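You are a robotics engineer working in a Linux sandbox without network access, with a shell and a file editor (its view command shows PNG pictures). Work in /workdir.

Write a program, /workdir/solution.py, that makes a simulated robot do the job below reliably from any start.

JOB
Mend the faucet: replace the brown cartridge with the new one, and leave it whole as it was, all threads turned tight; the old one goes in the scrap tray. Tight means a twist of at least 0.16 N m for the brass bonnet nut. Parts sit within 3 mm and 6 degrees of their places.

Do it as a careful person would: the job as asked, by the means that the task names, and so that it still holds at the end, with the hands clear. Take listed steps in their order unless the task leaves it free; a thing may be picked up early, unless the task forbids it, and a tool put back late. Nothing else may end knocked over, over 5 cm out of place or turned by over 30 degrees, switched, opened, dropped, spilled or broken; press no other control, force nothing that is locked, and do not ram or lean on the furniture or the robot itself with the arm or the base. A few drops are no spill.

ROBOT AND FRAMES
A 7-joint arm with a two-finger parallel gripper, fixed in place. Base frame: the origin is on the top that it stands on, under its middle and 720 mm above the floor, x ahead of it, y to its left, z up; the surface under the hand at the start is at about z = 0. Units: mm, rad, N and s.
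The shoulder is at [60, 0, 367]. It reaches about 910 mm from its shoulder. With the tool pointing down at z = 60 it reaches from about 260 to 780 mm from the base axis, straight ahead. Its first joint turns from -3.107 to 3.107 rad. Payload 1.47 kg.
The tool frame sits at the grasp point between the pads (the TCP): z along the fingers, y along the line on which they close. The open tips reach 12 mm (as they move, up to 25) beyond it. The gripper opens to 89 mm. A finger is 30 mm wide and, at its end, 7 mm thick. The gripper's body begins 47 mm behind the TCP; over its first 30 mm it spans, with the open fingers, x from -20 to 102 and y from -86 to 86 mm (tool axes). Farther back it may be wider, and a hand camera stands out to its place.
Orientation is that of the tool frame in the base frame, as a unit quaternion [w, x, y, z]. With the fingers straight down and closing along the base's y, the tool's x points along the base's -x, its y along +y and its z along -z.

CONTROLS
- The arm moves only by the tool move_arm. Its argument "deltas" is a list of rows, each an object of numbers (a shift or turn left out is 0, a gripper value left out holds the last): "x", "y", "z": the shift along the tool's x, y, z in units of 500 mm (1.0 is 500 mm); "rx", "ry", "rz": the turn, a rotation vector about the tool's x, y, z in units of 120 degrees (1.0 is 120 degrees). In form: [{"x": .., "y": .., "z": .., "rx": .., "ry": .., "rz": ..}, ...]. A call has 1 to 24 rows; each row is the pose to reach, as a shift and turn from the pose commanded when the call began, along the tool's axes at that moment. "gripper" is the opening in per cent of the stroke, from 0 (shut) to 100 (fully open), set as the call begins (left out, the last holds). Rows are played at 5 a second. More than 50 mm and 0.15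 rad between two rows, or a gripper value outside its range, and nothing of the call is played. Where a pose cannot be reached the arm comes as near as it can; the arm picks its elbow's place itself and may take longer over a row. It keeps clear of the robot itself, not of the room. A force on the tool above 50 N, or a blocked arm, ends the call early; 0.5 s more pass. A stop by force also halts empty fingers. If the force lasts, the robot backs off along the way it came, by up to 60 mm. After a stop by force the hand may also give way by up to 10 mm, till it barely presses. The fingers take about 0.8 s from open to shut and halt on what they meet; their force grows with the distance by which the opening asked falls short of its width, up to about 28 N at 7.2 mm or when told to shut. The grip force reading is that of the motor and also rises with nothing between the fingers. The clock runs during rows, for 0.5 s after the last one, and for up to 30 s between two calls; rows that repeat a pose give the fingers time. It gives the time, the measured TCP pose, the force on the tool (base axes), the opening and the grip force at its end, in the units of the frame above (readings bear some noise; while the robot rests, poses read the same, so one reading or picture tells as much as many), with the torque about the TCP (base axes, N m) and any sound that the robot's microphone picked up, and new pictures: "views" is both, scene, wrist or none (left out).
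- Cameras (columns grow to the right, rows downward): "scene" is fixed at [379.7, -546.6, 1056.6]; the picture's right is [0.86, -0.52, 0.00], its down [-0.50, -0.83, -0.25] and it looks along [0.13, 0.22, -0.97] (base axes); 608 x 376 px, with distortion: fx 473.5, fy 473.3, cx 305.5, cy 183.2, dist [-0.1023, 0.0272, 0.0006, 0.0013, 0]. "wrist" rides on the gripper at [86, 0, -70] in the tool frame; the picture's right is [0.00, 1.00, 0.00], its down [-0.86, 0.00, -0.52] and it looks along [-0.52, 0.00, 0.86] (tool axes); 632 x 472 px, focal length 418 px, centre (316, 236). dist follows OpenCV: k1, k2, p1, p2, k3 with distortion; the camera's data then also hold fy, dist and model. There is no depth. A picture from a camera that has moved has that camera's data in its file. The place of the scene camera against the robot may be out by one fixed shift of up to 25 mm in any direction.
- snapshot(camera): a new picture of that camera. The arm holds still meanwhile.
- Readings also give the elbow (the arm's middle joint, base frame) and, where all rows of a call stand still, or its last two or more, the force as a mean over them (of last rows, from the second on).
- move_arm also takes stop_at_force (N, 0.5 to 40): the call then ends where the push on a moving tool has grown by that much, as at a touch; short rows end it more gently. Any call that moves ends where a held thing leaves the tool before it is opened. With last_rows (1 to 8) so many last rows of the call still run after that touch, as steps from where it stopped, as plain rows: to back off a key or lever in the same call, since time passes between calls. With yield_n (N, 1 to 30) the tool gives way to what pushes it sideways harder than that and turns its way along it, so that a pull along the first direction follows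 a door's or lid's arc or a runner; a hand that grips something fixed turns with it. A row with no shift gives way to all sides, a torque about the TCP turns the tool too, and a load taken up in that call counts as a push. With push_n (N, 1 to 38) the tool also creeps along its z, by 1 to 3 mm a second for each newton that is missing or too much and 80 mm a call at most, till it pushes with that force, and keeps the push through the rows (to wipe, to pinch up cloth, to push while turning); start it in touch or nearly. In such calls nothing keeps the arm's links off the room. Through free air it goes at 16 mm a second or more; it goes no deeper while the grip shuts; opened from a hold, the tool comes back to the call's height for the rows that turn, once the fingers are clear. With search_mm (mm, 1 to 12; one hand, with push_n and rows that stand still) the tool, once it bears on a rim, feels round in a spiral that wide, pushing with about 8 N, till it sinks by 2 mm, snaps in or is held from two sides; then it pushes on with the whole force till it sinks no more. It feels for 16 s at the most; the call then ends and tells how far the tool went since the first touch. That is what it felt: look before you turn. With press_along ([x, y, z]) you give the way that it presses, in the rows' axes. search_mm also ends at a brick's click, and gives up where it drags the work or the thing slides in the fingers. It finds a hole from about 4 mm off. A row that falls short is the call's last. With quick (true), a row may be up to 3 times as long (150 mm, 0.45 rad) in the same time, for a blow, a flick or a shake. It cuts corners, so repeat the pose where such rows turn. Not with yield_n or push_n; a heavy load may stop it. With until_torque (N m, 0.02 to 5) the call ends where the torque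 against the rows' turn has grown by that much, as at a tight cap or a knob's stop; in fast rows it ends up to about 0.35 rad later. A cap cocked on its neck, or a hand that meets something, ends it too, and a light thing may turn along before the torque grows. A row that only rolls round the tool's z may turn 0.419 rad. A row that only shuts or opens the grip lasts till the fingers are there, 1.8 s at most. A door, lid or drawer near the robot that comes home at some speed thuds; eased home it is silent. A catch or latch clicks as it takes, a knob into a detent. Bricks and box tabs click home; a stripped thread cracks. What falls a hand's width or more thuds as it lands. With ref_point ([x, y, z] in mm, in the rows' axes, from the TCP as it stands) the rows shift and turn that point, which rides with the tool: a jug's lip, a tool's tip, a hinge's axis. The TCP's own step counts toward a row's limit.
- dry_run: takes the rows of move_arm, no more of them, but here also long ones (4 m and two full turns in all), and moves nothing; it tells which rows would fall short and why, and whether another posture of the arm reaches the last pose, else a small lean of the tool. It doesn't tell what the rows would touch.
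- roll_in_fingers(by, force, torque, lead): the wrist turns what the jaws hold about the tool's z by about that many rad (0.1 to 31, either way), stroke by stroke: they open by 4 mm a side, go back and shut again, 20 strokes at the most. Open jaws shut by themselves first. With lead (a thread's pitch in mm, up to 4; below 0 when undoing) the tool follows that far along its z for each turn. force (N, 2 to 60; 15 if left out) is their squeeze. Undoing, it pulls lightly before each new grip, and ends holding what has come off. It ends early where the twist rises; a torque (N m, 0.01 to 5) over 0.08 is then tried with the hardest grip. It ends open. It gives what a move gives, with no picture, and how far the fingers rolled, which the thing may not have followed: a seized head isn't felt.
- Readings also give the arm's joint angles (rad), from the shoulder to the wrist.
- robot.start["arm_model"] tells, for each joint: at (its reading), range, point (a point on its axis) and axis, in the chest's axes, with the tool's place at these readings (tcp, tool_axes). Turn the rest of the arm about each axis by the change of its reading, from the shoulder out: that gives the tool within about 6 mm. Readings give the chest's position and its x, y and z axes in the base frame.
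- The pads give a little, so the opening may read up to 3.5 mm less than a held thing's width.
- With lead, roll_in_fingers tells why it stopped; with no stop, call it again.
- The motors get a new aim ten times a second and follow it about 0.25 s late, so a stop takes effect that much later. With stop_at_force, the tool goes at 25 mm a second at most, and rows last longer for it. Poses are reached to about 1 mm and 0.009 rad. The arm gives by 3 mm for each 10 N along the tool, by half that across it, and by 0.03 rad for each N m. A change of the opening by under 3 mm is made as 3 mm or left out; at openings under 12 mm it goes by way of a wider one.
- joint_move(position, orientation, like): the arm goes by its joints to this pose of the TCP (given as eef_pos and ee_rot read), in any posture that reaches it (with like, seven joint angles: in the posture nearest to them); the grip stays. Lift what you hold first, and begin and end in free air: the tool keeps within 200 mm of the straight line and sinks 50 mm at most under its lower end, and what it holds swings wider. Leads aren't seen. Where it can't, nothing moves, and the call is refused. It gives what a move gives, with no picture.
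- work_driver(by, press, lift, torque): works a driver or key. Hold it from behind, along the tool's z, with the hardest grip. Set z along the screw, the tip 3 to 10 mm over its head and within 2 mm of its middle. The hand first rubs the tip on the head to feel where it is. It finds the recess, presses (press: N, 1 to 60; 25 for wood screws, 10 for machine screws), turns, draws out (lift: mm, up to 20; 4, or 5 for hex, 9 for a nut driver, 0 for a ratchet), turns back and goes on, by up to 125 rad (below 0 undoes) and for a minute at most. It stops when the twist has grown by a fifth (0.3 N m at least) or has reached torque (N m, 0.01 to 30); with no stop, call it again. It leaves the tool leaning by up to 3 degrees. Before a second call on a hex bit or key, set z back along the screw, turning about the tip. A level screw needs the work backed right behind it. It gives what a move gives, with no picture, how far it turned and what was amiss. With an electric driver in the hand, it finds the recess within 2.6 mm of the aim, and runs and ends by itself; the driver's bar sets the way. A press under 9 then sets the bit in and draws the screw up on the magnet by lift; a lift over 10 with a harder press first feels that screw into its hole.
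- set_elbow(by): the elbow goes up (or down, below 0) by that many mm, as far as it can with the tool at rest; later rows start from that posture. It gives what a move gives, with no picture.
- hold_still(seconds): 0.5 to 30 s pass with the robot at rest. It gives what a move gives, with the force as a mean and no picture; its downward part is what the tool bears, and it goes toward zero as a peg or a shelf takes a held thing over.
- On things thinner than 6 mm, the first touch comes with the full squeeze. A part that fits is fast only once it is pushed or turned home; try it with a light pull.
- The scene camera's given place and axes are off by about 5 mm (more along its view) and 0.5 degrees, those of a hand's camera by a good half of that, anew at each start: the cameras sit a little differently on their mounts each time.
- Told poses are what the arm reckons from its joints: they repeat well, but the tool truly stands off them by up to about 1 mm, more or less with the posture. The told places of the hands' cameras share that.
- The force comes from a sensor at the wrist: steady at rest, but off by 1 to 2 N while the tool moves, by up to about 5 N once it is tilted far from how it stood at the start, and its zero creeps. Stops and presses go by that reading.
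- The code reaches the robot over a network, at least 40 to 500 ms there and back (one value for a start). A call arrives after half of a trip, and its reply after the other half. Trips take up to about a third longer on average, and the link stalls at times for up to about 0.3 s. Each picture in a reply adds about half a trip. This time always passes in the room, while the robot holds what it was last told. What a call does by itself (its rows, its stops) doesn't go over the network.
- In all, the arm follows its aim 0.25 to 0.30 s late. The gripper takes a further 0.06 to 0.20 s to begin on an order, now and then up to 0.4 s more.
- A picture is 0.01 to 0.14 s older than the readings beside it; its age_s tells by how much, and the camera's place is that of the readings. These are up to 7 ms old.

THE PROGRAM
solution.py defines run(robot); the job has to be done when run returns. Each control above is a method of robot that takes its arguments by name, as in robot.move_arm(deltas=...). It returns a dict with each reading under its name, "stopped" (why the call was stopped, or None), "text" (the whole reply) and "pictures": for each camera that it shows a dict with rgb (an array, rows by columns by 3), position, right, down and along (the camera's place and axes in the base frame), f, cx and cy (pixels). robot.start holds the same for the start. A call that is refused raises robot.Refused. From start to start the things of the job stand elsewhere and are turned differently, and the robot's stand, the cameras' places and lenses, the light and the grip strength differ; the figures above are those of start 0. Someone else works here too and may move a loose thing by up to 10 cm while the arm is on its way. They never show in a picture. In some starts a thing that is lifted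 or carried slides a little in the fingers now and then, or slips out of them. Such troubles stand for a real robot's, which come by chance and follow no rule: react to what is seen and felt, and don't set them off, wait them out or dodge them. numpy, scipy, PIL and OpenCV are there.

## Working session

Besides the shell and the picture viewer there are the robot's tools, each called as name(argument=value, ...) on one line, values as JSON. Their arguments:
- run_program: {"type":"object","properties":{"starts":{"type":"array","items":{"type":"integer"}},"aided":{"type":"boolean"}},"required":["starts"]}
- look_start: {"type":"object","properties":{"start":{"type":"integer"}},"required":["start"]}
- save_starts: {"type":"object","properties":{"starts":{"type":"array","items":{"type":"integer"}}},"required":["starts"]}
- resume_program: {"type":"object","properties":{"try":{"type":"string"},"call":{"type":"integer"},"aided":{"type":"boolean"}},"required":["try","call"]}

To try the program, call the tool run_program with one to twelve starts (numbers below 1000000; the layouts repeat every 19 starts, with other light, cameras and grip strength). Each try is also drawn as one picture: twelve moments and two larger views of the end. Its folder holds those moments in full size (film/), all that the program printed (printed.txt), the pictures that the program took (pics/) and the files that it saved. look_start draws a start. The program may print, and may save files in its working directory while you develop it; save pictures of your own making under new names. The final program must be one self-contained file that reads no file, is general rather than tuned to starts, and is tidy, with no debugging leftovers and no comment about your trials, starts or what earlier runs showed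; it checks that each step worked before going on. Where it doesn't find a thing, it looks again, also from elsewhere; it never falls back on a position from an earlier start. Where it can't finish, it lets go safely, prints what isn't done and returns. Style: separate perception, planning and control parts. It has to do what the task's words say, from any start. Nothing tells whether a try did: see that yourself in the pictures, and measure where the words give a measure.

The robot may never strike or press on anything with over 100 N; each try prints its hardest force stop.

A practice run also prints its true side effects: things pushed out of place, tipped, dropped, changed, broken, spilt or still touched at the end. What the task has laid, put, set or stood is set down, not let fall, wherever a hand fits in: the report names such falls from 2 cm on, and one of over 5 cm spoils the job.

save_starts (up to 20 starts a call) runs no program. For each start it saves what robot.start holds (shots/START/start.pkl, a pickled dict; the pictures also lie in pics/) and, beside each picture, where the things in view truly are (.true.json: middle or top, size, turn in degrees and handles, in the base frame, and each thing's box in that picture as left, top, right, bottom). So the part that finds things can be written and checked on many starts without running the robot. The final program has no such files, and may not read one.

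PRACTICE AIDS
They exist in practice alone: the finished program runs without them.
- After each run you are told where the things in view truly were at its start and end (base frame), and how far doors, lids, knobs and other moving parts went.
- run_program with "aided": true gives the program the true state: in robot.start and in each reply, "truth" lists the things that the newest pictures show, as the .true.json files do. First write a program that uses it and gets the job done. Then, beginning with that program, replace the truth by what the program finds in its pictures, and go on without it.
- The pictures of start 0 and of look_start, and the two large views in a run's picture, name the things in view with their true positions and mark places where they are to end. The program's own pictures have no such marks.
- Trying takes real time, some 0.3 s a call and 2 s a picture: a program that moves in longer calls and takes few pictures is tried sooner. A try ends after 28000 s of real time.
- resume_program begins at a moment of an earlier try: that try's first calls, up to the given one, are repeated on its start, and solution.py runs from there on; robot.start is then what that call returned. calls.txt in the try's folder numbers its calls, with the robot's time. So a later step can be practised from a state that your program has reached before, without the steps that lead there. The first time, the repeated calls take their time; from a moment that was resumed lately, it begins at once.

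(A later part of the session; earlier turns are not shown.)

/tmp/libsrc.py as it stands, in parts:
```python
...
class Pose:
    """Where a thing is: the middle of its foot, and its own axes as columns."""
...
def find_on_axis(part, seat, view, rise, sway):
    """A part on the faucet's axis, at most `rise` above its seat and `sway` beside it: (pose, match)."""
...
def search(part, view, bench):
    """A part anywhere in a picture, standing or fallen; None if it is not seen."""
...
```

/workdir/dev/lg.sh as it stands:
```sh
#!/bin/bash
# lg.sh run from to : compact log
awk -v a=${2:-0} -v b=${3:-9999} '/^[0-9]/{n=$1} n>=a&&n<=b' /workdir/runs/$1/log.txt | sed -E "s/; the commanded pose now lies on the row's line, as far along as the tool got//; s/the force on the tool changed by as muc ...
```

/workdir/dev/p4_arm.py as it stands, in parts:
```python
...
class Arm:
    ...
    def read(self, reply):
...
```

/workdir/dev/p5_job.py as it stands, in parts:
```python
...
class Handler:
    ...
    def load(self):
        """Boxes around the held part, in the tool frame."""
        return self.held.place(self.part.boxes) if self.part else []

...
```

```bash
cd /workdir/dev && cat > sm.py <<'E'
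import sys,re,collections
for r in sys.argv[1:]:
    L=open(f'/workdir/runs/{r}/log.txt').read().split('\n'); pe=collections.Counter(); last=''; out=[]
    for l in L:
        if l[:1].isdigit(): last=l
        if 'next_peck' in l: pe[last.split(' ',1)[1].split('/')[0]]+=1
        if 'MISHAP' in l: out.append('  '+last.split(' move')[0].split(' snapshot')[0][:70]+' '+l[11:70])
        if 'leant' in l or 'thud' in l or 'crack' in l or 'Traceback' in l: out.append('  * '+l[:60]+' … '+l[-110:])
    st=[re.search(r'= Pose.*up\[(.*?)\]',l) for l in L if 'find_stem' in l]
    print(r,'pecks',dict(pe),'stem',[' '.join(f'{float(x):.1f}' for x in m.group(1).split()[:2]) if m else None for m in st])
    lv=[l for l in L if 'find_on_axis(lever' in l]
    for l in (lv[0],lv[-1]): print('   lever',re.sub(' +',' ',l)[22:170])
    print('\n'.join(out))
E
python sm.py 018_start{5,6,7,8}; cat ../runs/018_start5/printed.txt | head -20; ls ../runs/018_start5
```

```text
018_start5 pecks {} stem ['-0.0 -0.8', '-0.6 -0.8', '-0.6 -0.8', '-0.3 -0.8', '-0.3 -0.8']
   lever  Pose([ 44.38 -471.16 160. ] h-160.9 up[ 0. 0. 57.3]), 0.00, 3.00) = (Pose([ 45.25 -470.79 160.05] h-160.7 up[-4.68 -1.96 57.07]), 0.62) [0.1s]
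   lever  Pose([ 43.95 -471. 160. ] h-160.8 up[ 0. 0. 57.3]), 0.00, 4.00) = (Pose([ 44.56 -471.75 160.04] h-160.4 up[-4.61 -1.84 57.08]), 0.62) [0.1s]
  * 148 new cartridge/install.fit.visit.cross.go move16  t401.8  …  ['heard: thud', 'stopped in row 8: the held thing left the tool; the commanded pose is now the measured one']
  148 new cartridge/install.fit.visit.cross.go ('stopped in row 8: the held thing left the tool; the comma
  198 bonnet nut/install.pick.rise ('stopped in row 5: the held thing left the tool; the comma
018_start6 pecks {'new cartridge': 29, 'limit ring': 24} stem ['-0.6 -0.8', '-0.9 -0.9', '-0.6 -0.6', '-0.3 -0.3', '-0.0 0.0']
   lever  Pose([ 62.52 -384.41 160. ] h-132.7 up[ 0. 0. 57.3]), 0.00, 3.00) = (Pose([ 63.24 -383.88 160.05] h-132.6 up[-3.64 -3.99 57.05]), 0.64) [0.1s]
   lever  Pose([ 62.3 -384.74 160. ] h-132.4 up[ 0. 0. 57.3]), 0.00, 4.00) = (Pose([ 62.69 -384.99 160.01] h-132.5 up[-1.84 -1.79 57.24]), 0.64) [0.1s]
  193 new cartridge/install.fit.thread ('it does not go on',)
  330 limit ring/install.fit.thread ('it does not go on',)
018_start7 pecks {'new cartridge': 6, 'lever': 1} stem ['-0.9 -1.4', '-1.2 -1.4', '-0.8 -1.1', '-0.6 -0.9', '-0.9 -1.1']
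   lever  Pose([ 87. -433.11 160. ] h-137.9 up[ 0. 0. 57.3]), 0.00, 3.00) = (Pose([ 87.9 -433.08 160.05] h-137.7 up[-3.9 -3.41 57.07]), 0.64) [0.1s]
   lever  Pose([ 86.96 -433.81 160. ] h-137.7 up[ 0. 0. 57.3]), 0.00, 4.00) = (Pose([ 87.08 -434.86 160.06] h-137.2 up[-4.39 -3.93 57. ]), 0.61) [0.1s]

018_start8 pecks {} stem ['-0.2 -1.9', '-0.3 -1.5', '-0.6 -0.8', '-0.6 -0.9', '-0.6 -0.9']
   lever  Pose([ 23.22 -434.7 160. ] h-109.0 up[ 0. 0. 57.3]), 0.00, 3.00) = (Pose([ 23.68 -435.33 160.01] h-109.2 up[-0.9 -2.36 57.24]), 0.61) [0.1s]
   lever  Pose([ 23.54 -435.61 160. ] h-109.0 up[ 0. 0. 57.3]), 0.00, 4.00) = (Pose([ 23.07 -436.78 160. ] h-109.6 up[-0.51 -1.37 57.28]), 0.59) [0.1s]
  80 bonnet nut/lay_aside.park.cross.go ('the arm fell short',)
new cartridge: stopped in row 8: the held thing left the tool; the commanded pose is now the measured one
bonnet nut: stopped in row 5: the held thing left the tool; the commanded pose is now the measured one
The faucet is mended.
calls.txt
film
film.png
log.txt
pics
printed.txt
shots.pkl
solution.py
```

```bash
cd /workdir/dev && ./lg.sh 018_start5 144 166 330; echo ......; ./lg.sh 018_start5 193 212 300
```

```text
144 new cartridge/install.pick.close_on move12 sf5.0 t395.6 p[267.3, -570.1, 73.4] F[-0.1, -0.7, -0.4] w39.7 q7 0.264 E520 
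145 new cartridge/install.pick.close_on move1 {'gripper': 0.0} t397.2 p[267.8, -568.8, 73.2] F[0.1, -0.6, -0.3] w15.7 q7 0.265 E521 
146 new cartridge/install.pick.close_on snapshot shot 45
 truth body [18, -479, 62] y-71.0 | new [268, -570, 51] y-51.0 | washer [173, -585, 15] y11.0 | lever [91, -638, 24] y3.0 | cover [-18, -327, 40] y-36.0 
 > centre_in_hand(new cartridge, Pose([268.42 -570.12 11.87] h-69.8 up[-0.02 -0.09 57.3 ])) = (Pose([268.27 -569.37 11.87] h-69.8 up[-0.02 -0.09 57.3 ]), 0.70) [0.1s]
147 new cartridge/install.pick.rise move6 t399.5 p[267.7, -569, 166.7] F[-0.2, -0.6, -0.8] w15.7 q7 0.225 E563 
148 new cartridge/install.fit.visit.cross.go move16 t401.8 p[176.5, -528.8, 236.4] F[-0.1, -0.8, -0.3] w0.0 q7 0.628 E625 ['heard: thud', 'stopped in row 8: the held thing left the tool; the commanded pose is now the measured one']
!!! MISHAP ('stopped in row 8: the held thing left the tool; the commanded pose is now the measured one',)
149 new cartridge/recover move6 t403.7 p[176.5, -528.8, 236.4] F[-0.1, -0.6, -0.3] w0.0 q7 0.628 E625 
150 new cartridge/recover move3 {'gripper': 45.05} t405.4 p[176.5, -528.8, 236.4] F[-0.2, -0.6, -0.4] w40.0 q7 0.628 E625 
151 new cartridge/recover.locate.overviews.cross.go move11 t408.4 p[168.3, -491.6, 337.1] F[0.5, -0.8, -0.2] w40.0 q7 -0.099 E664 
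152 new cartridge/recover.locate.overviews snapshot shot 46
 truth body [18, -479, 62] y-71.0 | new [210, -545, 52] y-77.0 | washer [173, -585, 15] y11.0 | ring [190, -478, 16] y-2.0 | lever [91, -638, 24] y3.0 | nut [-122, -417, 31] y170.0 | cover [-18, -327, 40] y-36.0 | brown [335, -662, 56] y24.0 
 > search(new cartridge) = Pose([210.31 -545.29 12. ] h0.0 ) [1.1s]
 > choose_grip = Grip([210.31 -545.29 74.21] [-1.3 0. ] True) [0.0s]
153 new cartridge/install.pick.cross.go move8 {'gripper': 45.05} t412.2 p[210.3, -544.6, 128.4] F[0.2, -1, 0] w40.0 q7 0.161 E579 
154 new cartridge/install.pick snapshot shot 47
 truth body [18, -479, 62] y-71.0 | new [210, -545, 52] y-77.0 | washer [173, -585, 15] y11.0 | ring [190, -478, 16] y-2.0 | lever [91, -638, 24] y3.0 | cover [-18, -327, 40] y-36.0 
 > find_resting(new cartridge, Pose([210.31 -545.29 12. ] h0.0 )) = Pose([209.99 -545.37 12. ] h0.0 ) [0.1s]
155 new cartridge/install.pick.close_on.go move2 t413.7 p[210.3, -544.7, 128.6] F[0.1, -0.9, 0.1] w40.0 q7 0.161 E579 
156 new cartridge/install.pick.close_on move12 sf5.0 t416.9 p[210.2, -544.5, 73.7] F[0.1, -0.6, -0.4] w40.0 q7 0.195 E553 
157 new cartridge/install.pick.close_on move1 {'gripper': 0.0} t418.2 p[210.2, -544.6, 73.8] F[0, -0.5, -0.3] w15.9 q7 0.195 E553 
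158 new cartridge/install.pick.close_on snapshot shot 48
 truth body [18, -479, 62] y-71.0 | new [210, -545, 52] y-77.0 t1 | washer [173, -585, 15] y11.0 | ring [190, -478, 16] y-2.0 | lever [91, -638, 24] y3.0 | cover [-18, -327, 40] y-36.0 
 > centre_in_hand(new cartridge, Pose([210.76 -545.34 12.17] h-74.6 up[-0.01 -0.02 57.3 ])) = (Pose([210.52 -544.83 12.17] h-74.6 up[-0.01 -0.02 57.3 ]), 0.70) [0.1s]
159 new cartridge/install.pick.rise move6 t420.6 p[209.7, -544.2, 166.9] F[0.3, -0.9, -0.6] w15.9 q7 0.14 E594 
160 new cartridge/install.fit.visit.cross.go move15 t424.3 p[44.3, -470.4, 235.8] F[0, -0.8, 0] w15.9 q7 1.201 E651 
161 new cartridge/install.fit.visit snapshot shot 49
 truth body [18, -479, 62] y-71.0 | new [44, -470, 213] y-163.0 t1 | washer [173, -585, 15] y11.0 | ring [190, -478, 16] y-2.0 | lever [91, -638, 24] y3.0 | cover [-18, -327, 40] y-36.0 | brown [335, -662, 56] y24.0 
 > follow_plate(Slab([44.61 -470.87] h-160.74)) = Slab([44.43 -470.68] h-160.75) [0.1s]
 > follow_in_hand(new cartridge, Pose([45.36 -470.36 173.91] h-160.4 up[-0.23 -0.47 57.3 ])) = (Pose([45.36 -470.36 173.91] h-160.4 up[-0.23 -0.47 57.3 ]), 0.69) [0.1s]
162 new cartridge/install.fit.go move5 t426.6 p[43.4, -470.6, 179.4] F[0.2, -0.6, -0.8] w15.9 q7 1.229 E641 
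163 new cartridge/install.fit.thread move14 sf3.0 t428.7 p[43.7, -471.1, 169.4] F[-0.2, -0.2, 0.3] w15.9 q7 1.23 E638 ["stopped in row 7: touch"]
164 new cartridge/install.press_cartridge move3 t430.1 p[43.7, -471.1, 169.3] F[0.1, 1.5, 4] w15.9 q7 1.23 E638 
165 new cartridge/install.press_cartridge move3 t431.4 p[43.9, -471.5, 167.4] F[0.7, 2.6, 7.1] w15.9 q7 1.23 E637 
166 new cartridge/install.press_cartridge move3 t432.7 p[43.6, -471.3, 165.8] F[1, 1.2, 7.2] w15.9 q7 1.229 E637 
......
193 bonnet nut/install.pick.cross.go move10 {'gripper': 67.57} t481.5 p[-122.2, -416.6, 124.9] F[0.3, -1.3, -0.1] w59.9 q7 -0.012 E629 
194 bonnet nut/install.pick snapshot shot 55
 truth body [18, -479, 62] y-71.0 | new [44, -471, 135] y-164.0 | lever [91, -638, 24] y3.0 | nut [-122, -417, 31] y170.0 | cover [-18, -327, 40] y-36.0 
 > find_resting(bonnet nut, Pose([-121.52 -417.68 12.54] h-113.3 )) = Pose([-121.67 -417.54 12.54] h-113.3 ) [0.1s]
195 bonnet nut/install.pick.close_on move16 sf5.0 t485.9 p[-122.4, -417.5, 49] F[0, -1.1, -0.5] w59.9 q7 -0.033 E593 
196 bonnet nut/install.pick.close_on move1 {'gripper': 0.0} t487.8 p[-122, -417.5, 49.2] F[0, -0.7, -0.6] w41.6 q7 -0.033 E594 
197 bonnet nut/install.pick.close_on snapshot shot 56
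 truth body [18, -479, 62] y-71.0 | new [44, -471, 135] y-164.0 | lever [91, -638, 24] y3.0 | nut [-122, -417, 31] y170.0 | cover [-18, -327, 40] y-36.0 
 > centre_in_hand(bonnet nut, Pose([-121.61 -417.3 12.62] h-113.5 up[-0.01 -0.09 57.3 ])) = (Pose([-121.71 -417.68 12.62] h-113.5 up[-0.01 -0.09 57.3 ]), 0.90) [0.1s]
198 bonnet nut/install.pick.rise move6 t489.8 p[-121.7, -416.5, 130] F[0.5, -0.6, -0.4] w0.0 q7 -0.024 E632 ['stopped in row 5: the held thing left the tool; the commanded pose is now the measured one']
!!! MISHAP ('stopped in row 5: the held thing left the tool; the commanded pose is now the measured one',)
199 bonnet nut/recover move6 t491.7 p[-121.7, -416.6, 130] F[0, -0.7, -0.5] w0.0 q7 -0.024 E632 
200 bonnet nut/recover move3 {'gripper': 67.57} t493.6 p[-121.7, -416.6, 130] F[0.1, -0.7, -0.5] w59.9 q7 -0.024 E632 
201 bonnet nut/recover.locate.overviews.cross.go move11 t496.6 p[-106.8, -381.2, 337.2] F[0.5, -1.2, -0.4] w59.9 q7 0.056 E647 
202 bonnet nut/recover.locate.overviews snapshot shot 57
 truth body [18, -479, 62] y-71.0 | new [44, -471, 135] y-164.0 | washer [43, -472, 134] y-71.0 | ring [190, -478, 16] y-2.0 | lever [91, -638, 24] y3.0 | nut [-121, -415, 31] y168.0 | cover [-18, -327, 40] y-36.0 
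 > search(bonnet nut) = Pose([-120.25 -415.77 12. ] h-0.0 ) [0.4s]
 > choose_grip = Grip([-120.25 -415.77 48.9 ] [-1.98 0. ] True) [0.0s]
203 bonnet nut/install.pick.cross.go move8 {'gripper': 67.57} t499.6 p[-120.1, -415.3, 124.7] F[-0.2, -1, -0.1] w59.9 q7 -0.04 E630 
204 bonnet nut/install.pick snapshot shot 58
 truth body [18, -479, 62] y-71.0 | new [44, -471, 135] y-164.0 | lever [91, -638, 24] y3.0 | nut [-121, -415, 31] y168.0 | cover [-18, -327, 40] y-36.0 
 > find_resting(bonnet nut, Pose([-120.25 -415.77 12. ] h-0.0 )) = Pose([-120.57 -415.75 12. ] h-0.0 ) [0.1s]
205 bonnet nut/install.pick.close_on.go move2 t501.2 p[-120.1, -415.2, 124.9] F[-0.3, -1.1, -0.1] w59.9 q7 -0.04 E630 
206 bonnet nut/install.pick.close_on move16 sf5.0 t505.1 p[-120.8, -415, 48.8] F[0.1, -0.4, -0.5] w59.9 q7 -0.075 E594 
207 bonnet nut/install.pick.close_on move1 {'gripper': 0.0} t507.0 p[-120.7, -415, 48.8] F[-0.1, -0.6, 0.1] w41.3 q7 -0.072 E594 
208 bonnet nut/install.pick.close_on snapshot shot 59
 truth body [18, -479, 62] y-71.0 | new [44, -471, 135] y-164.0 | lever [91, -638, 24] y3.0 | nut [-120, -415, 31] y168.0 | cover [-18, -327, 40] y-36.0 
 > centre_in_hand(bonnet nut, Pose([-120.28 -415.68 11.99] h-113.6 up[-0.01 -0.06 57.3 ])) = (Pose([-120.23 -415.56 11.99] h-113.6 up[-0.01 -0.06 57.3 ]), 0.89) [0.1s]
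209 bonnet nut/install.pick.rise move6 t509.3 p[-120.8, -415.1, 142] F[-0.2, -0.7, -1.3] w41.3 q7 -0.044 E636 
210 bonnet nut/install.fit.visit.cross.go move11 t512.3 p[44.1, -470.5, 236] F[-0.4, -1, -0.8] w41.3 q7 1.187 E652 
211 bonnet nut/install.fit.visit snapshot shot 60
 truth body [18, -479, 62] y-71.0 | new [44, -471, 135] y-164.0 | washer [43, -472, 134] y-71.0 | ring [190, -478, 16] y-2.0 | lever [91, -638, 24] y3.0 | nut [44, -470, 218] y121.0 | cover [-18, -327, 40] y-36.0 | brown [335, -662, 56] y24.0 
 > follow_plate(Slab([44.51 -470.84] h-160.76)) = Slab([44.76 -470.84] h-160.75) [0.1s]
 > follow_in_hand(bonnet nut, Pose([44.61 -470.99 199.26] h-160.6 up[-0.12 -0.2 57.3 ])) = (Pose([44.61 -470.99 199.26] h-160.6 up[-0.12 -0.2 57.3 ]), 0.79) [0.1s]
212 bonnet nut/install.fit.go move4 t514.3 p[43.6, -470.8, 218.7] F[0, -0.8, -0.9] w41.3 q7 1.199 E649 
```

```bash
cd /workdir/dev && ./lg.sh 018_start6 140 150 330;  ./lg.sh 018_start6 150 235 150 | grep "thread move.*sf\|MISH\|follow_\|centre\|press" | sed -E 's/new cartridge.install.//; s/q7.*//'
```

```text
140 new cartridge/install.lay_aside.park.set_down snapshot shot 43
 truth body [43, -405, 62] y-42.0 | new [315, -605, 52] y93.0 | lever [-78, -336, 24] y-22.0 | nut [135, -594, 31] y9.0 | cover [29, -553, 40] y-3.0 
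 > find_resting(new cartridge, Pose([315.94 -604.58 11.96] h-67.1 up[0.01 -0.29 57.3 ])) = Pose([315.96 -604.27 11.96] h-67.1 up[0.01 -0.29 57.3 ]) [0.1s]
 > choose_grip = Grip([315.97 -604.45 74.17] [-1.17 0. ] True) [0.0s]
141 new cartridge/install.pick.cross.go move7 {'gripper': 45.05} t335.8 p[315.7, -604.2, 128.8] F[0.3, 0, 0.1] w39.6 q7 -0.003 E516 
142 new cartridge/install.pick snapshot shot 44
 truth body [43, -405, 62] y-42.0 | new [315, -605, 52] y93.0 | lever [-78, -336, 24] y-22.0 | nut [135, -594, 31] y9.0 | cover [29, -553, 40] y-3.0 | brown [209, -492, 56] y24.0 
 > find_resting(new cartridge, Pose([315.96 -604.27 11.96] h-67.1 up[0.01 -0.29 57.3 ])) = Pose([315.72 -604.11 11.96] h-67.1 up[0.01 -0.29 57.3 ]) [0.1s]
143 new cartridge/install.pick.close_on.go move2 t337.1 p[315.7, -604.2, 129] F[0.4, 0, 0.1] w39.6 q7 -0.003 E516 
144 new cartridge/install.pick.close_on move12 sf5.0 t340.2 p[315, -604.6, 73.8] F[0.2, 0, 0.2] w39.6 q7 -0.007 E489 
145 new cartridge/install.pick.close_on move1 {'gripper': 0.0} t341.6 p[314.9, -604.5, 73.7] F[0.1, -0.2, 0.3] w15.5 q7 -0.007 E489 
146 new cartridge/install.pick.close_on snapshot shot 45
 truth body [43, -405, 62] y-42.0 | new [315, -605, 52] y93.0 t1 | lever [-78, -336, 24] y-22.0 | nut [135, -594, 31] y9.0 | cover [29, -553, 40] y-3.0 
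 > centre_in_hand(new cartridge, Pose([315.39 -604.11 12.27] h-67.0 up[-0.02 -0.09 57.3 ])) = (Pose([315.43 -603.89 12.27] h-67.0 up[-0.02 -0.09 57.3 ]), 0.76) [0.1s]
147 new cartridge/install.pick.rise move6 t343.8 p[315, -604.4, 166.4] F[0.3, -0.1, -0.5] w15.5 q7 -0.01 E530 
148 new cartridge/install.fit.visit.cross.go move13 t347.0 p[61, -384, 235.3] F[0.3, -0.2, -0.4] w15.5 q7 0.806 E664 
149 new cartridge/install.fit.visit snapshot shot 46
 truth body [43, -405, 62] y-42.0 | new [61, -384, 213] y27.0 t1 | lever [-78, -336, 24] y-22.0 | cover [29, -553, 40] y-3.0 | brown [209, -492, 56] y24.0 
 > follow_plate(Slab([62.07 -384.62] h-132.69)) = Slab([62.21 -384.24] h-132.60) [0.1s]
 > follow_in_hand(new cartridge, Pose([62.36 -383.87 173.65] h-132.9 up[-0.22 0.04 57.29])) = (Pose([62.36 -383.87 173.65] h-132.9 up[-0.22 0.04 57.29]), 0.68) [0.1s]
150 new cartridge/install.fit.go move5 t349.1 p[60.2, -385.5, 179.7] F[0.4, 0.1, -0.3] w15.5 q7 0.754 E661 
151 fit.thread move14 sf3.0 t351.1 p[60.2, -385.7, 170.9] F[0.4, 0, 0] w15.5 
153 fit.thread move11 sf3.0 t353.7 p[60.4, -385.7, 170.9] F[0.2, 0.3, 0.2] w15.5 
155 fit.thread move11 sf3.0 t356.3 p[60.4, -385.4, 171.1] F[0.4, 0.3, -0.2] w15.5 
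157 fit.thread move11 sf3.0 t358.9 p[61, -385.3, 170.9] F[0.3, 0, 0.1] w15.5 
159 fit.thread move11 sf3.0 t361.4 p[60.4, -385.3, 171] F[0.4, 0, -0.4] w15.5 
161 fit.thread move11 sf3.0 t364.1 p[60, -385, 170.7] F[0.7, -0.4, 0.4] w15.5 
163 fit.thread move11 sf3.0 t366.6 p[60.4, -384.9, 170.8] F[0.3, 0.2, -0.2] w15.5 
165 fit.thread move11 sf3.0 t369.1 p[59.5, -385, 171.1] F[0.9, 1, -0.6] w15.5 
167 fit.thread move11 sf3.0 t371.5 p[61.3, -385.3, 172.3] F[-0.4, 0.4, -0.1] w15.5 
169 fit.thread move12 sf3.0 t374.3 p[61.2, -384.8, 170.9] F[0.3, 0, 0.7] w15.5 
171 fit.thread move11 sf3.0 t376.7 p[60.1, -385.7, 171] F[0.4, -0.2, -0.3] w15.5 
173 fit.thread move11 sf3.0 t379.4 p[60.1, -384.8, 171] F[0.3, -0.4, 0.2] w15.5 
175 fit.thread move11 sf3.0 t381.9 p[61, -386, 172.3] F[-0.1, 0.4, -0.4] w15.5 
177 fit.thread move12 sf3.0 t384.5 p[59.1, -385.5, 173.2] F[0.9, 0, -0.1] w15.5 
179 fit.thread move12 sf3.0 t387.2 p[62.1, -385.6, 172.9] F[-0.7, -0.4, -0.1] w15.5 
181 fit.thread move12 sf3.0 t389.8 p[59.3, -384.2, 173.3] F[0.8, -0.6, -0.2] w15.5 
183 fit.thread move12 sf3.0 t392.5 p[60.8, -385, 170.7] F[0.5, -2.3, -4.5] w15.5 
185 fit.thread move11 sf3.0 t395.0 p[59.9, -387, 172.5] F[0.7, 0.7, -0.4] w15.5 
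187 fit.thread move12 sf3.0 t397.7 p[61.3, -385, 172.5] F[-0.9, -0.6, -0.1] w15.5 
189 fit.thread move12 sf3.0 t400.2 p[58.8, -385.8, 173.1] F[1, 0.1, -0.1] w15.5 
191 fit.thread move12 sf3.0 t403.1 p[60.2, -385.1, 170.6] F[0.5, -0.7, 0.2] w15.5 
193 fit.thread move11 sf3.0 t405.5 p[61, -384.6, 170.7] F[-1.9, -1.2, -0.1] w15.5 
!!! MISHAP ('it does not go on',)
 > follow_in_hand(new cartridge, Pose([63.01 -384.15 125.05] h-133.0 up[-0.02 -0.05 57.3 ])) = (Pose([63.17 -384.07 123.81] h-133.0 up[-0.17 -0.21 57.
 > follow_in_hand(new cartridge, Pose([221.23 -636.52 104.3 ] h-75.8 up[-0.16 -0.07 57.3 ])) = (Pose([221.14 -635.79 102.78] h-75.8 up[0.06 -0.97 57.2
 > centre_in_hand(new cartridge, Pose([220.96 -637.2 12.94] h-75.8 up[-0.06 0.01 57.3 ])) = (Pose([221. -636.75 12.94] h-75.8 up[-0.06 0.01 57.3 ]), 0
 > follow_plate(Slab([62.07 -384.62] h-132.69)) = Slab([62.61 -384.05] h-132.50) [0.1s]
 > follow_in_hand(new cartridge, Pose([62.29 -384.08 173.76] h-132.7 up[0.15 -0.13 57.29])) = (Pose([62.29 -384.08 173.76] h-132.7 up[0.15 -0.13 57.29
215 fit.thread move14 sf3.0 t438.8 p[61.3, -384.9, 171.8] F[0.9, 0.1, 0] w15.5 
217 fit.thread move11 sf3.0 t441.3 p[60.6, -385.1, 172.1] F[1, 0.5, 0.2] w15.5 
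219 fit.thread move12 sf3.0 t444.0 p[60.8, -384.1, 171.4] F[1.3, 0.1, -0.2] w15.5 
221 fit.thread move11 sf3.0 t446.5 p[60.2, -384.7, 172.2] F[1.4, 0.3, -0.1] w15.5 
223 fit.thread move12 sf3.0 t449.2 p[61.8, -384.6, 171] F[0.1, 0.5, -0.6] w15.5 
225 fit.thread move11 sf3.0 t451.7 p[59.8, -384.8, 172.7] F[0.9, -0.1, 0.3] w15.5 
227 fit.thread move12 sf3.0 t454.3 p[61.4, -386.1, 172.9] F[0.8, 0.3, 0] w15.5 
229 fit.thread move12 sf3.0 t457.2 p[61.5, -383.8, 169.8] F[0.4, -0.1, 0.4] w15.5 
230 press_cartridge move3 t458.4 p[61.5, -383.9, 169.8] F[0.3, 2.1, 5] w15.5 
231 press_cartridge move3 t459.7 p[61.5, -384.7, 168.6] F[0.2, 2.9, 9.1] w15.5 
232 press_cartridge move3 t460.9 p[61.7, -384.4, 167.6] F[-0.4, 1.8, 10.7] w15.5 
233 press_cartridge move3 t462.2 p[62, -384.5, 165] F[-0.3, 1.5, 10.7] w15.5 
234 press_cartridge move3 t463.4 p[61.8, -384.5, 164] F[1.4, 1.2, 12.3] w15.5 
235 press_cartridge move3 t464.6 p[61.7, -384.2, 162.2] F[0.4, 0.1, 14.6] w15.5 
```

```bash
cd /workdir/dev && for r in 5 6 7 8; do echo == $r; grep -A400 "press_cartridge" ../runs/018_start$r/log.txt | awk '/press_cartridge/||/install.release/{print} /find_stem/{print; exit}' | sed -E 's/new cartridge.install.//; s/q7.*//; s/ +/ /g' | cut -c1-170; grep "follow_in_hand(new" ../runs/018_start$r/log.txt | tail -1 | cut -c1-110;  grep -B3 "follow_in_hand(new" ../runs/018_start$r/log.txt | tail -4 | head -2 | cut -c1-130; tail -12 ../runs/018_start$r/log.txt | grep truth | tail -1 | cut -c1-170; done
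```

```text
== 5
164 press_cartridge move3 t430.1 p[43.7, -471.1, 169.3] F[0.1, 1.5, 4.0] w15.9 
165 press_cartridge move3 t431.4 p[43.9, -471.5, 167.4] F[0.7, 2.6, 7.1] w15.9 
166 press_cartridge move3 t432.7 p[43.6, -471.3, 165.8] F[1.0, 1.2, 7.2] w15.9 
167 press_cartridge move3 t434.1 p[43.8, -471.3, 163.6] F[0.7, 1.1, 7.5] w15.9 
168 press_cartridge move3 t435.4 p[43.7, -470.9, 162.5] F[0.6, 1.3, 10.1] w15.9 
169 press_cartridge move3 t436.8 p[44.0, -471.0, 160.2] F[0.4, 1.2, 10.0] w15.9 
170 press_cartridge move3 t438.1 p[43.8, -471.0, 157.8] F[0.6, 1.0, 9.9] w15.9 
171 press_cartridge move3 t439.4 p[43.9, -471.0, 156.4] F[0.6, 2.2, 12.1] w15.9 
172 press_cartridge move3 t440.8 p[43.9, -471.1, 156.4] F[0.7, 6.0, 18.9] w15.9 
173 press_cartridge move5 t442.5 p[43.7, -471.1, 156.6] F[2.1, -1.5, 0.1] w15.9 
174 release move3 {'gripper': 45.05} t444.2 p[43.5, -471.1, 156.2] F[0.1, -0.2, 0.2] w39.7 
 > find_stem(Pose([ 44.05 -471.11 95.4 ] h-160.8 up[ 0. 0. 57.3]), 113.00) = Pose([ 44.12 -471.16 95.4 ] h-160.8 up[-0.03 -0.76 57.29]) [0.0s]
     > follow_in_hand(new cartridge, Pose([  45.36 -470.36  173.91] h-160.4 up[-0.23 -0.47 57.3 ])) = (Pose([ 
161 new cartridge/install.fit.visit snapshot shot 49
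     truth body [18.0, -479.0, 62.0] y-71.0 t0 | new [44.0, -470.0, 213.0] y-163.0 t1 | washer [173.0, -585.0, 15.0] y11.0 t0 | ri
     truth body [18.0, -479.0, 62.0] y-71.0 t0 | new [44.0, -471.0, 135.0] y-164.0 t0 | lever [15.0, -481.0, 169.0] y-71.0 t4 | cover [44.0, -470.0, 127.0] y-94.0 t0 | br
== 6
230 press_cartridge move3 t458.4 p[61.5, -383.9, 169.8] F[0.3, 2.1, 5.0] w15.5 
231 press_cartridge move3 t459.7 p[61.5, -384.7, 168.6] F[0.2, 2.9, 9.1] w15.5 
232 press_cartridge move3 t460.9 p[61.7, -384.4, 167.6] F[-0.4, 1.8, 10.7] w15.5 
233 press_cartridge move3 t462.2 p[62.0, -384.5, 165.0] F[-0.3, 1.5, 10.7] w15.5 
234 press_cartridge move3 t463.4 p[61.8, -384.5, 164.0] F[1.4, 1.2, 12.3] w15.5 
235 press_cartridge move3 t464.6 p[61.7, -384.2, 162.2] F[0.4, 0.1, 14.6] w15.5 
236 press_cartridge move3 t465.9 p[61.5, -384.3, 160.1] F[0.5, 0.3, 14.7] w15.5 
237 press_cartridge move3 t467.1 p[61.4, -384.1, 157.6] F[0.5, 0.5, 14.4] w15.5 
238 press_cartridge move3 t468.4 p[61.5, -384.3, 157.1] F[0.9, 3.0, 20.1] w15.5 
239 press_cartridge move5 t470.0 p[61.4, -384.6, 157.3] F[3.1, 0.5, 0.9] w15.5 
240 release move3 {'gripper': 45.05} t471.6 p[60.6, -384.9, 157.1] F[0.6, 0.0, 0.1] w40.3 
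 > find_stem(Pose([ 62.36 -384.46 95.4 ] h-132.6 up[ 0. 0. 57.3]), 113.00) = Pose([ 62.55 -384.39 95.4 ] h-132.6 up[-0.57 -0.82 57.29]) [0.0s]
     > follow_in_hand(new cartridge, Pose([  62.29 -384.08  173.76] h-132.7 up[ 0.15 -0.13 57.29])) = (Pose([ 
213 new cartridge/install.fit.visit snapshot shot 52
     truth body [43.0, -405.0, 62.0] y-42.0 t0 | new [61.0, -384.0, 213.0] y32.0 t0 | lever [-78.0, -336.0, 24.0] y-22.0 t0 | cove
     truth body [43.0, -405.0, 62.0] y-42.0 t0 | new [61.0, -385.0, 135.0] y32.0 t0 | lever [41.0, -407.0, 170.0] y-42.0 t3 | cover [62.0, -384.0, 127.0] y-42.0 t0 | brow
== 7
154 press_cartridge move3 t352.4 p[86.1, -433.4, 168.5] F[0.5, 0.0, -0.3] w16.0 
155 press_cartridge move3 t353.6 p[86.2, -433.6, 168.4] F[0.2, 3.1, 6.4] w16.0 
156 press_cartridge move3 t354.9 p[86.1, -433.7, 168.3] F[1.2, 3.9, 9.9] w16.0 
157 press_cartridge move3 t356.0 p[86.4, -434.0, 166.3] F[0.8, 3.4, 11.8] w16.0 
158 press_cartridge move3 t357.2 p[86.6, -434.1, 164.4] F[1.3, 2.6, 11.8] w16.0 
159 press_cartridge move3 t358.4 p[86.4, -433.9, 163.0] F[0.7, 1.6, 13.3] w16.0 
160 press_cartridge move3 t359.6 p[86.3, -433.7, 162.3] F[0.9, 2.8, 16.6] w16.0 
161 press_cartridge move3 t360.7 p[86.4, -433.8, 159.7] F[1.4, 2.3, 16.4] w16.0 
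162 press_cartridge move3 t361.9 p[86.3, -433.5, 157.4] F[1.2, 1.3, 16.0] w16.0 
163 press_cartridge move3 t363.1 p[86.4, -433.8, 156.0] F[1.4, 2.4, 18.1] w16.0 
164 press_cartridge move3 t364.3 p[86.4, -433.8, 156.0] F[2.0, 3.4, 22.5] w16.0 
165 press_cartridge move7 t366.3 p[86.3, -434.2, 156.2] F[0.6, -1.2, -2.5] w16.0 
166 release move3 {'gripper': 45.05} t367.9 p[85.9, -434.2, 157.7] F[0.4, -0.1, -0.4] w39.5 
 > find_stem(Pose([ 86.79 -433.68 95.4 ] h-137.6 up[ 0. 0. 57.3]), 113.00) = Pose([ 87.17 -433.29 95.4 ] h-137.7 up[-0.88 -1.39 57.28]) [0.0s]
     > follow_in_hand(new cartridge, Pose([  86.12 -433.52  173.6 ] h-137.4 up[ 0.07 -0.01 57.3 ])) = (Pose([ 
139 new cartridge/install.fit.visit snapshot shot 43
     truth body [66.0, -453.0, 62.0] y-48.0 t0 | new [85.0, -435.0, 213.0] y-107.0 t1 | washer [-69.0, -278.0, 15.0] y-24.0 t0 | l
     truth body [66.0, -453.0, 62.0] y-48.0 t0 | new [86.0, -435.0, 135.0] y-107.0 t1 | lever [64.0, -456.0, 169.0] y-47.0 t5 | cover [87.0, -434.0, 127.0] y-25.0 t0 | br
== 8
158 press_cartridge move3 t418.6 p[24.2, -436.1, 169.5] F[0.5, 2.0, 4.2] w15.6 
159 press_cartridge move3 t420.1 p[24.1, -436.4, 169.4] F[1.9, 3.5, 10.1] w15.6 
160 press_cartridge move3 t421.7 p[24.0, -437.0, 169.2] F[1.1, 3.1, 12.9] w15.6 
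161 press_cartridge move3 t423.3 p[23.6, -437.2, 167.8] F[0.5, 1.3, 13.8] w15.6 
162 press_cartridge move3 t424.9 p[24.1, -437.0, 165.9] F[-0.2, 0.2, 13.2] w15.6 
163 press_cartridge move3 t426.5 p[23.9, -436.7, 163.5] F[0.0, 0.5, 14.3] w15.6 
164 press_cartridge move3 t428.2 p[23.9, -436.8, 163.4] F[0.2, 2.7, 19.1] w15.6 
165 press_cartridge move3 t429.7 p[24.1, -436.6, 161.1] F[0.4, 0.8, 19.5] w15.6 
166 press_cartridge move3 t431.4 p[23.9, -436.7, 158.6] F[0.4, 0.8, 19.4] w15.6 
167 press_cartridge move3 t433.0 p[24.3, -436.6, 156.8] F[-0.5, 0.8, 20.5] w15.6 
168 press_cartridge move3 t434.7 p[24.4, -436.6, 156.8] F[-0.5, 2.4, 24.2] w15.6 
169 press_cartridge move7 t437.1 p[24.3, -436.8, 157.0] F[0.7, -3.6, -1.6] w15.6 
170 release move3 {'gripper': 45.05} t439.3 p[23.6, -436.3, 156.7] F[0.7, -0.1, -0.5] w40.4 
 > find_stem(Pose([ 23.4 -435.56 95.4 ] h-109.0 up[ 0. 0. 57.3]), 113.00) = Pose([ 23.37 -435.23 95.4 ] h-109.0 up[-0.22 -1.92 57.27]) [0.0s]
     > follow_in_hand(new cartridge, Pose([  23.28 -435.11  173.15] h-109.2 up[-0.07 -0.02 57.3 ])) = (Pose([ 
155 new cartridge/install.fit.visit snapshot shot 46
     truth body [15.0, -463.0, 62.0] y-19.0 t0 | new [23.0, -437.0, 213.0] y-152.0 t0 | washer [-120.0, -303.0, 15.0] y-30.0 t0 | 
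     truth body [15.0, -463.0, 62.0] y-19.0 t0 | new [24.0, -438.0, 135.0] y-152.0 t1 | lever [14.0, -466.0, 170.0] y-19.0 t4 | cover [24.0, -437.0, 127.0] y-20.0 t0 | br
```

```bash
cd /workdir/dev && grep -n "limit ring/install" ../runs/018_start6/log.txt | head -1; ./lg.sh 018_start6 276 288 260;  ./lg.sh 018_start6 288 365 200 | grep "thread move.*sf\|MISH\|follow_\|centre\|truth" | sed -E 's/limit ring.install.//; s/q7.*//; s/truth.*(ring [^|]*).*/\1/'; ./lg.sh 018_start8 76 86 330
```

```text
471:278 limit ring/install.pick.cross.go move9 {'gripper': 49.55} t622.7 p[-98.4, -467.3, 124.6] F[0.5, -0.3, -0.3] w44.3 q7 -0.244 E593 
276 bonnet nut/install.inspect.visit.cross.go move5 {'gripper': 67.57} t619.8 p[61.6, -384.3, 235.9] F[0.4, 0, -0.4] w60.5 q7 0.951 E659 
277 bonnet nut/install.inspect.visit snapshot shot 61
 truth body [43, -405, 62] y-42.0 | new [61, -385, 135] y32.0 | lever [-78, -336, 24] y-22.0 | nut [62, -384, 122] y-36.0 | cover [29, -552, 40] y-3.0 | brown [209, -492, 56] y24.0 
 > follow_plate(Slab([62.63 -384.11] h-132.59)) = Slab([62.85 -383.88] h-132.44) [0.1s]
 > find_on_axis(bonnet nut, Pose([62.67 -384.26 103. ] h-132.4 ), 0.00, 4.00) = (Pose([62.64 -384.27 103. ] h-132.4 ), 0.74) [0.1s]
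 > find_stem(Pose([62.67 -384.26 95.4 ] h-132.4 ), 140.00) = Pose([62.81 -384.45 95.4 ] h-132.4 up[-0.58 -0.57 57.29]) [0.0s]
 > choose_grip = Grip([-97.49 -468.17 38.02] [-2.1 0. ] True) [0.0s]
278 limit ring/install.pick.cross.go move9 {'gripper': 49.55} t622.7 p[-98.4, -467.3, 124.6] F[0.5, -0.3, -0.3] w44.3 q7 -0.244 E593 
279 limit ring/install.pick.cross set_0 {'by': 300.0} t623.9 p[-98.3, -467.4, 124.9] F[0.3, -0.1, -0.2] w44.3 q7 -0.072 E608 ['out of reach, approached as far as the arm can: row 1']
280 limit ring/install.pick snapshot shot 62
 truth body [43, -405, 62] y-42.0 | new [61, -385, 135] y32.0 | ring [-99, -468, 16] y-42.0 | lever [-78, -336, 24] y-22.0 | cover [29, -552, 40] y-3.0 
 > find_resting(limit ring, Pose([-97.49 -468.18 11.73] h-131.5 up[-0.33 0.66 57.29])) = Pose([-97.54 -467.96 11.73] h-131.5 up[-0.33 0.66 57.29]) [0.1s]
281 limit ring/install.pick.close_on move19 sf5.0 t628.6 p[-98.1, -467.6, 37.9] F[0.3, -0.2, 0] w44.3 q7 -0.182 E563 
282 limit ring/install.pick.close_on move1 {'gripper': 0.0} t629.9 p[-98.1, -467.4, 37.8] F[0.2, -0.3, -0.1] w27.4 q7 -0.182 E563 
283 limit ring/install.pick.close_on snapshot shot 63
 truth body [43, -405, 62] y-42.0 | new [61, -385, 135] y32.0 | ring [-99, -468, 16] y-42.0 | lever [-78, -336, 24] y-22.0 | cover [29, -552, 40] y-3.0 
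 > centre_in_hand(limit ring, Pose([-97.33 -468.05 11.65] h-120.2 up[0.08 0. 57.3 ])) = (Pose([-97.3 -467.77 11.65] h-120.2 up[0.08 0. 57.3 ]), 0.83) [0.1s]
284 limit ring/install.pick.rise move6 t632.0 p[-98.3, -467.5, 131.5] F[0.2, -0.4, -0.3] w27.4 q7 -0.068 E610 
285 limit ring/install.fit.visit.cross.go move10 t634.8 p[61.8, -383.1, 235.9] F[0.3, -0.2, -0.5] w27.4 q7 0.836 E663 
286 limit ring/install.fit.visit snapshot shot 64
 truth body [43, -405, 62] y-42.0 | new [61, -385, 135] y32.0 | ring [61, -384, 218] y-56.0 | lever [-78, -336, 24] y-22.0 | nut [62, -384, 122] y-36.0 | cover [29, -552, 40] y-3.0 | brown [209, -492, 56] y24.0 
 > follow_plate(Slab([62.85 -383.88] h-132.44)) = Slab([62.36 -384.14] h-132.43) [0.1s]
 > follow_in_hand(limit ring, Pose([62.25 -383.48 209.95] h-132.4 up[-0. -0.22 57.3 ])) = (Pose([62.47 -383.32 213.71] h-132.4 up[-1.26 -1.6 57.27]), 0.70) [0.1s]
287 limit ring/install.fit.go move4 t636.6 p[61.8, -384.6, 203.4] F[0.6, -0.1, -0.3] w27.4 q7 0.848 E663 
288 limit ring/install.fit.thread move24 sf3.0 t641.6 p[61.8, -384.4, 165.9] F[0.3, 0, 0.1] w27.4 q7 0.784 E660 ["stopped in row 22: touch"]
 > next_peck = [0.5 0.25] [0.1s]
288 fit.thread move24 sf3.0 t641.6 p[61.8, -384.4, 165.9] F[0.3, 0, 0.1] w27.4 
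290 fit.thread move6 sf3.0 t644.2 p[62.6, -384.4, 165.9] F[0.5, -0.2, 0.1] w27.4 
292 fit.thread move6 sf3.0 t646.8 p[61.5, -384.3, 165.9] F[0.4, 0, 0.2] w27.4 
294 fit.thread move6 sf3.0 t649.4 p[61.3, -384.5, 165.8] F[1.1, 0.2, 0.1] w27.4 
296 fit.thread move6 sf3.0 t651.9 p[61.8, -383.7, 165.9] F[0.2, -0.1, 0.1] w27.4 
298 fit.thread move6 sf3.0 t654.5 p[62.8, -384.1, 165.8] F[0.2, 0, 0.1] w27.4 
300 fit.thread move6 sf3.0 t657.2 p[61, -384.5, 165.8] F[1.2, 0.4, 0.2] w27.4 
302 fit.thread move6 sf3.0 t660.0 p[62.2, -385, 166] F[0.5, 0.1, 0.2] w27.4 
304 fit.thread move6 sf3.0 t662.6 p[61, -383.6, 165.6] F[0.8, -0.3, 0.2] w27.4 
306 fit.thread move6 sf3.0 t665.3 p[63.3, -384.3, 165.9] F[-0.3, 0.2, -0.2] w27.4 
308 fit.thread move6 sf3.0 t668.0 p[61.5, -384.6, 165.8] F[1.1, 0.5, -0.1] w27.4 
310 fit.thread move6 sf3.0 t670.6 p[62.9, -383.6, 166] F[-0.2, -0.9, 0.4] w27.4 
312 fit.thread move6 sf3.0 t673.2 p[61.3, -383.9, 165.7] F[1.3, -0.4, 0.1] w27.4 
314 fit.thread move6 sf3.0 t676.0 p[61.8, -384.9, 165.9] F[0.9, 0.8, 0] w27.4 
316 fit.thread move6 sf3.0 t678.5 p[61, -383.8, 165.8] F[0.7, -0.4, 0.4] w27.4 
318 fit.thread move6 sf3.0 t681.2 p[61.9, -383.1, 165.8] F[0.4, -0.9, 0.4] w27.4 
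320 fit.thread move6 sf3.0 t683.9 p[63, -384.3, 166] F[0, 0.3, 0] w27.4 
322 fit.thread move6 sf3.0 t686.6 p[62, -384.8, 165.9] F[0.7, 0.6, -0.1] w27.4 
324 fit.thread move6 sf3.0 t689.2 p[60.9, -383.1, 165.7] F[0.8, -1.1, 0.6] w27.4 
326 fit.thread move6 sf3.0 t691.9 p[64.2, -383.2, 165.7] F[-0.4, -0.3, 0] w27.4 
328 fit.thread move6 sf3.0 t694.5 p[61.6, -384, 165.7] F[2.7, 0.8, 0.2] w27.4 
330 fit.thread move6 sf3.0 t697.1 p[61.8, -384.5, 165.9] F[0.3, 0.4, -0.4] w27.4 
!!! MISHAP ('it does not go on',)
 ring [61, -385, 197] y-56.0 t2 
 > follow_in_hand(limit ring, Pose([61.96 -385.18 192.89] h-132.5 up[0.06 0.04 57.31])) = (Pose([61.96 -385.18 192.89] h-132.5 up[0.06 0.04 57.31]), 0.72) [0.1s]
 ring [-98, -466, 112] y-55.0 t2 
 > follow_in_hand(limit ring, Pose([-96.85 -466.05 107.55] h-131.4 up[0.1 0.04 57.3 ])) = (Pose([-96.85 -466.05 107.55] h-131.4 up[0.1 0.04 57.3 ]), 0.76) [0.1s]
 ring [-98, -467, 16] y-56.0 
 ring [-98, -467, 16] y-56.0 
 ring [-98, -466, 16] y-56.0 
 > centre_in_hand(limit ring, Pose([-97.24 -466.87 12.91] h-120.0 up[-0.01 -0.12 57.3 ])) = (Pose([-97.41 -467.1 12.91] h-120.0 up[-0.01 -0.12 57.3 ]), 0.82) [0.1s]
 ring [62, -384, 213] y-69.0 
 > follow_plate(Slab([62.85 -383.88] h-132.44)) = Slab([62.41 -384.13] h-132.45) [0.1s]
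 > follow_in_hand(limit ring, Pose([62.36 -384.39 209.74] h-132.3 up[-0.15 -0.13 57.3 ])) = (Pose([62.36 -384.39 209.74] h-132.3 up[-0.15 -0.13 57.3 ]), 0.74) [0.1s]
353 fit.thread move24 sf3.0 t735.2 p[61.7, -384.5, 174] F[0, -0.5, -0.4] w28.1 
355 fit.thread move8 sf3.0 t737.7 p[63, -384.3, 175.5] F[-0.3, -0.4, -0.1] w28.1 
357 fit.thread move9 sf3.0 t741.2 p[61.7, -383.6, 167.2] F[0.3, -0.7, -0.1] w28.1 
 ring [61, -384, 144] y-69.0 
 > follow_plate(Slab([62.85 -383.88] h-132.44)) = Slab([62.55 -384.15] h-132.41) [0.1s]
 truth body [43, -405, 62] y-42.0 | new [61, -385, 135] y32.0 | lever [-78, -336, 24] y-22.0 | cover [29, -552, 40] y-3.0 | brown [209, -492, 56] y24.0 
76 bonnet nut/lay_aside.take_off.draw_out move3 t259.1 p[24.1, -436.8, 153.2] F[0.2, -0.1, -1.6] w42.0 q7 -3.068 E631 
77 bonnet nut/lay_aside.take_off.draw_out.rise move5 t261.3 p[24.4, -438.9, 226.2] F[0.4, 0, -1.7] w42.0 q7 -3.063 E638 
78 bonnet nut/lay_aside.take_off.draw_out snapshot shot 27
 truth body [15, -463, 62] y-19.0 | new [384, -644, 52] y-106.0 | washer [24, -436, 134] y-19.0 | lever [-117, -419, 24] y-2.0 | nut [24, -438, 207] y-167.0 t1 | cover [173, -474, 40] y13.0 | brown [24, -436, 135] y-19.0 
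 > follow_in_hand(bonnet nut, Pose([24.02 -437.93 189.46] h101.4 up[0.04 -0.19 57.3 ])) = (Pose([24.01 -437.95 188.74] h101.4 up[0.03 -0.14 57.3 ]), 0.74) [0.1s]
 > choose_spot = ([-25.36 -267.53 48.99], [-1.88 0. ]) [0.0s]
79 bonnet nut/lay_aside.park.cross set_0 {'by': 300.0} t263.6 p[24.4, -438.8, 226.1] F[0.4, 0, -1.7] w42.0 q7 -3.063 E638 ['out of reach, approached as far as the arm can: row 1']
80 bonnet nut/lay_aside.park.cross.go move24 t264.9 p[24.3, -436, 225.8] F[0.4, 0, -1.4] w42.0 q7 -3.06 E646 ['out of reach, approached as far as the arm can: row 1 (row 1: joint 1, 7 at its end (1 is at the shoulder); short by 5.0 mm and 0.07 rad)']
!!! MISHAP ('the arm fell short',)
81 bonnet nut/recover move6 t267.1 p[24, -435.9, 226.3] F[0.3, 0.1, -1.6] w42.0 q7 -3.06 E646 
82 bonnet nut/lay_aside.withdraw.rise move2 t268.4 p[24, -435.9, 226.3] F[0.2, 0, -1.6] w42.0 q7 -3.06 E646 
 > choose_spot = ([-25.36 -267.53 48.99], [-1.88 0. ]) [0.0s]
83 bonnet nut/lay_aside.park.cross set_0 {'by': 300.0} t269.9 p[24, -435.9, 226.3] F[0.2, 0.1, -1.4] w42.0 q7 -3.06 E646 ['out of reach, approached as far as the arm can: row 1']
84 bonnet nut/lay_aside.park.cross.go move24 t275.6 p[-21.8, -281.8, 226.7] F[0.5, -0.2, -1.3] w42.0 q7 -0.806 E602 
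85 bonnet nut/lay_aside.park.cross.go move6 t277.9 p[-25.7, -268, 142.2] F[0.3, 0, -1.2] w42.0 q7 -0.489 E646 
86 bonnet nut/lay_aside.park.cross set_0 {'by': 300.0} t279.7 p[-25.8, -268, 142] F[0.4, 0, -1.3] w42.0 q7 -0.209 E662 ['out of reach, approached as far as the arm can: row 1']
```

```bash
cd /workdir/runs/018_start8 && sed -n 160,164p calls.txt | cut -c1-400; cd /workdir/shots; python - <<'E'
import json,glob
for k in range(19):
    for f in sorted(glob.glob(f'{k}/pics/*scene.true.json')):
        d=json.load(open(f)); d=d if isinstance(d,list) else d.get('things',d)
        print(k,[(t['name'][:14],t.get('tilt')) for t in d if 'lever' in t['name'] or 'dome' in t['name']],end='; ')
E
grep -h "truth" /workdir/runs/018_start{5,6,7,8}/log.txt | grep -o "brown \[[^]]*, 135.0\] y[-0-9.]* t[0-9]*" | sort | uniq -c
```

```text
160 421.7 s move_arm
161 423.3 s move_arm
162 424.9 s move_arm
163 426.5 s move_arm
164 428.2 s move_arm
0 [('chrome faucet ', 5), ('chrome dome co', 0)]; 1 [('chrome faucet ', 5), ('chrome dome co', 0)]; 2 [('chrome faucet ', 5), ('chrome dome co', 0)]; 3 [('chrome faucet ', 5), ('chrome dome co', 0)]; 4 [('chrome faucet ', 5), ('chrome dome co', 0)]; 5 [('chrome faucet ', 5), ('chrome dome co', 0)]; 6 [('chrome faucet ', 5), ('chrome dome co', 0)]; 7 [('chrome faucet ', 5), ('chrome dome co', 0)]; 8 [('chrome faucet ', 5), ('chrome dome co', 0)]; 9 [('chrome faucet ', 5), ('chrome dome co', 0)]; 10 [('chrome faucet ', 5), ('chrome dome co', 0)]; 11 [('chrome faucet ', 5), ('chrome dome co', 0)]; 12 [('chrome faucet ', 5), ('chrome dome co', 0)]; 13 [('chrome faucet ', 5), ('chrome dome co', 0)]; 14 [('chrome faucet ', 5), ('chrome dome co', 0)]; 15 [('chrome faucet ', 5), ('chrome dome co', 0)]; 16 [('chrome faucet ', 5), ('chrome dome co',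 0)]; 17 [('chrome faucet ', 5), ('chrome dome co', 0)]; 18 [('chrome faucet ', 5), ('chrome dome co', 0)];      11 brown [24.0, -436.0, 135.0] y-19.0 t0
      2 brown [24.0, -436.0, 135.0] y-19.0 t1
     14 brown [44.0, -470.0, 135.0] y-71.0 t0
      1 brown [61.0, -384.0, 135.0] y-42.0 t0
     13 brown [62.0, -384.0, 135.0] y-42.0 t0
      1 brown [87.0, -433.0, 135.0] y-48.0 t1
      1 brown [87.0, -434.0, 135.0] y-47.0 t0
      2 brown [87.0, -434.0, 135.0] y-47.0 t1
      2 brown [87.0, -434.0, 135.0] y-48.0 t0
      8 brown [87.0, -434.0, 135.0] y-48.0 t1
```

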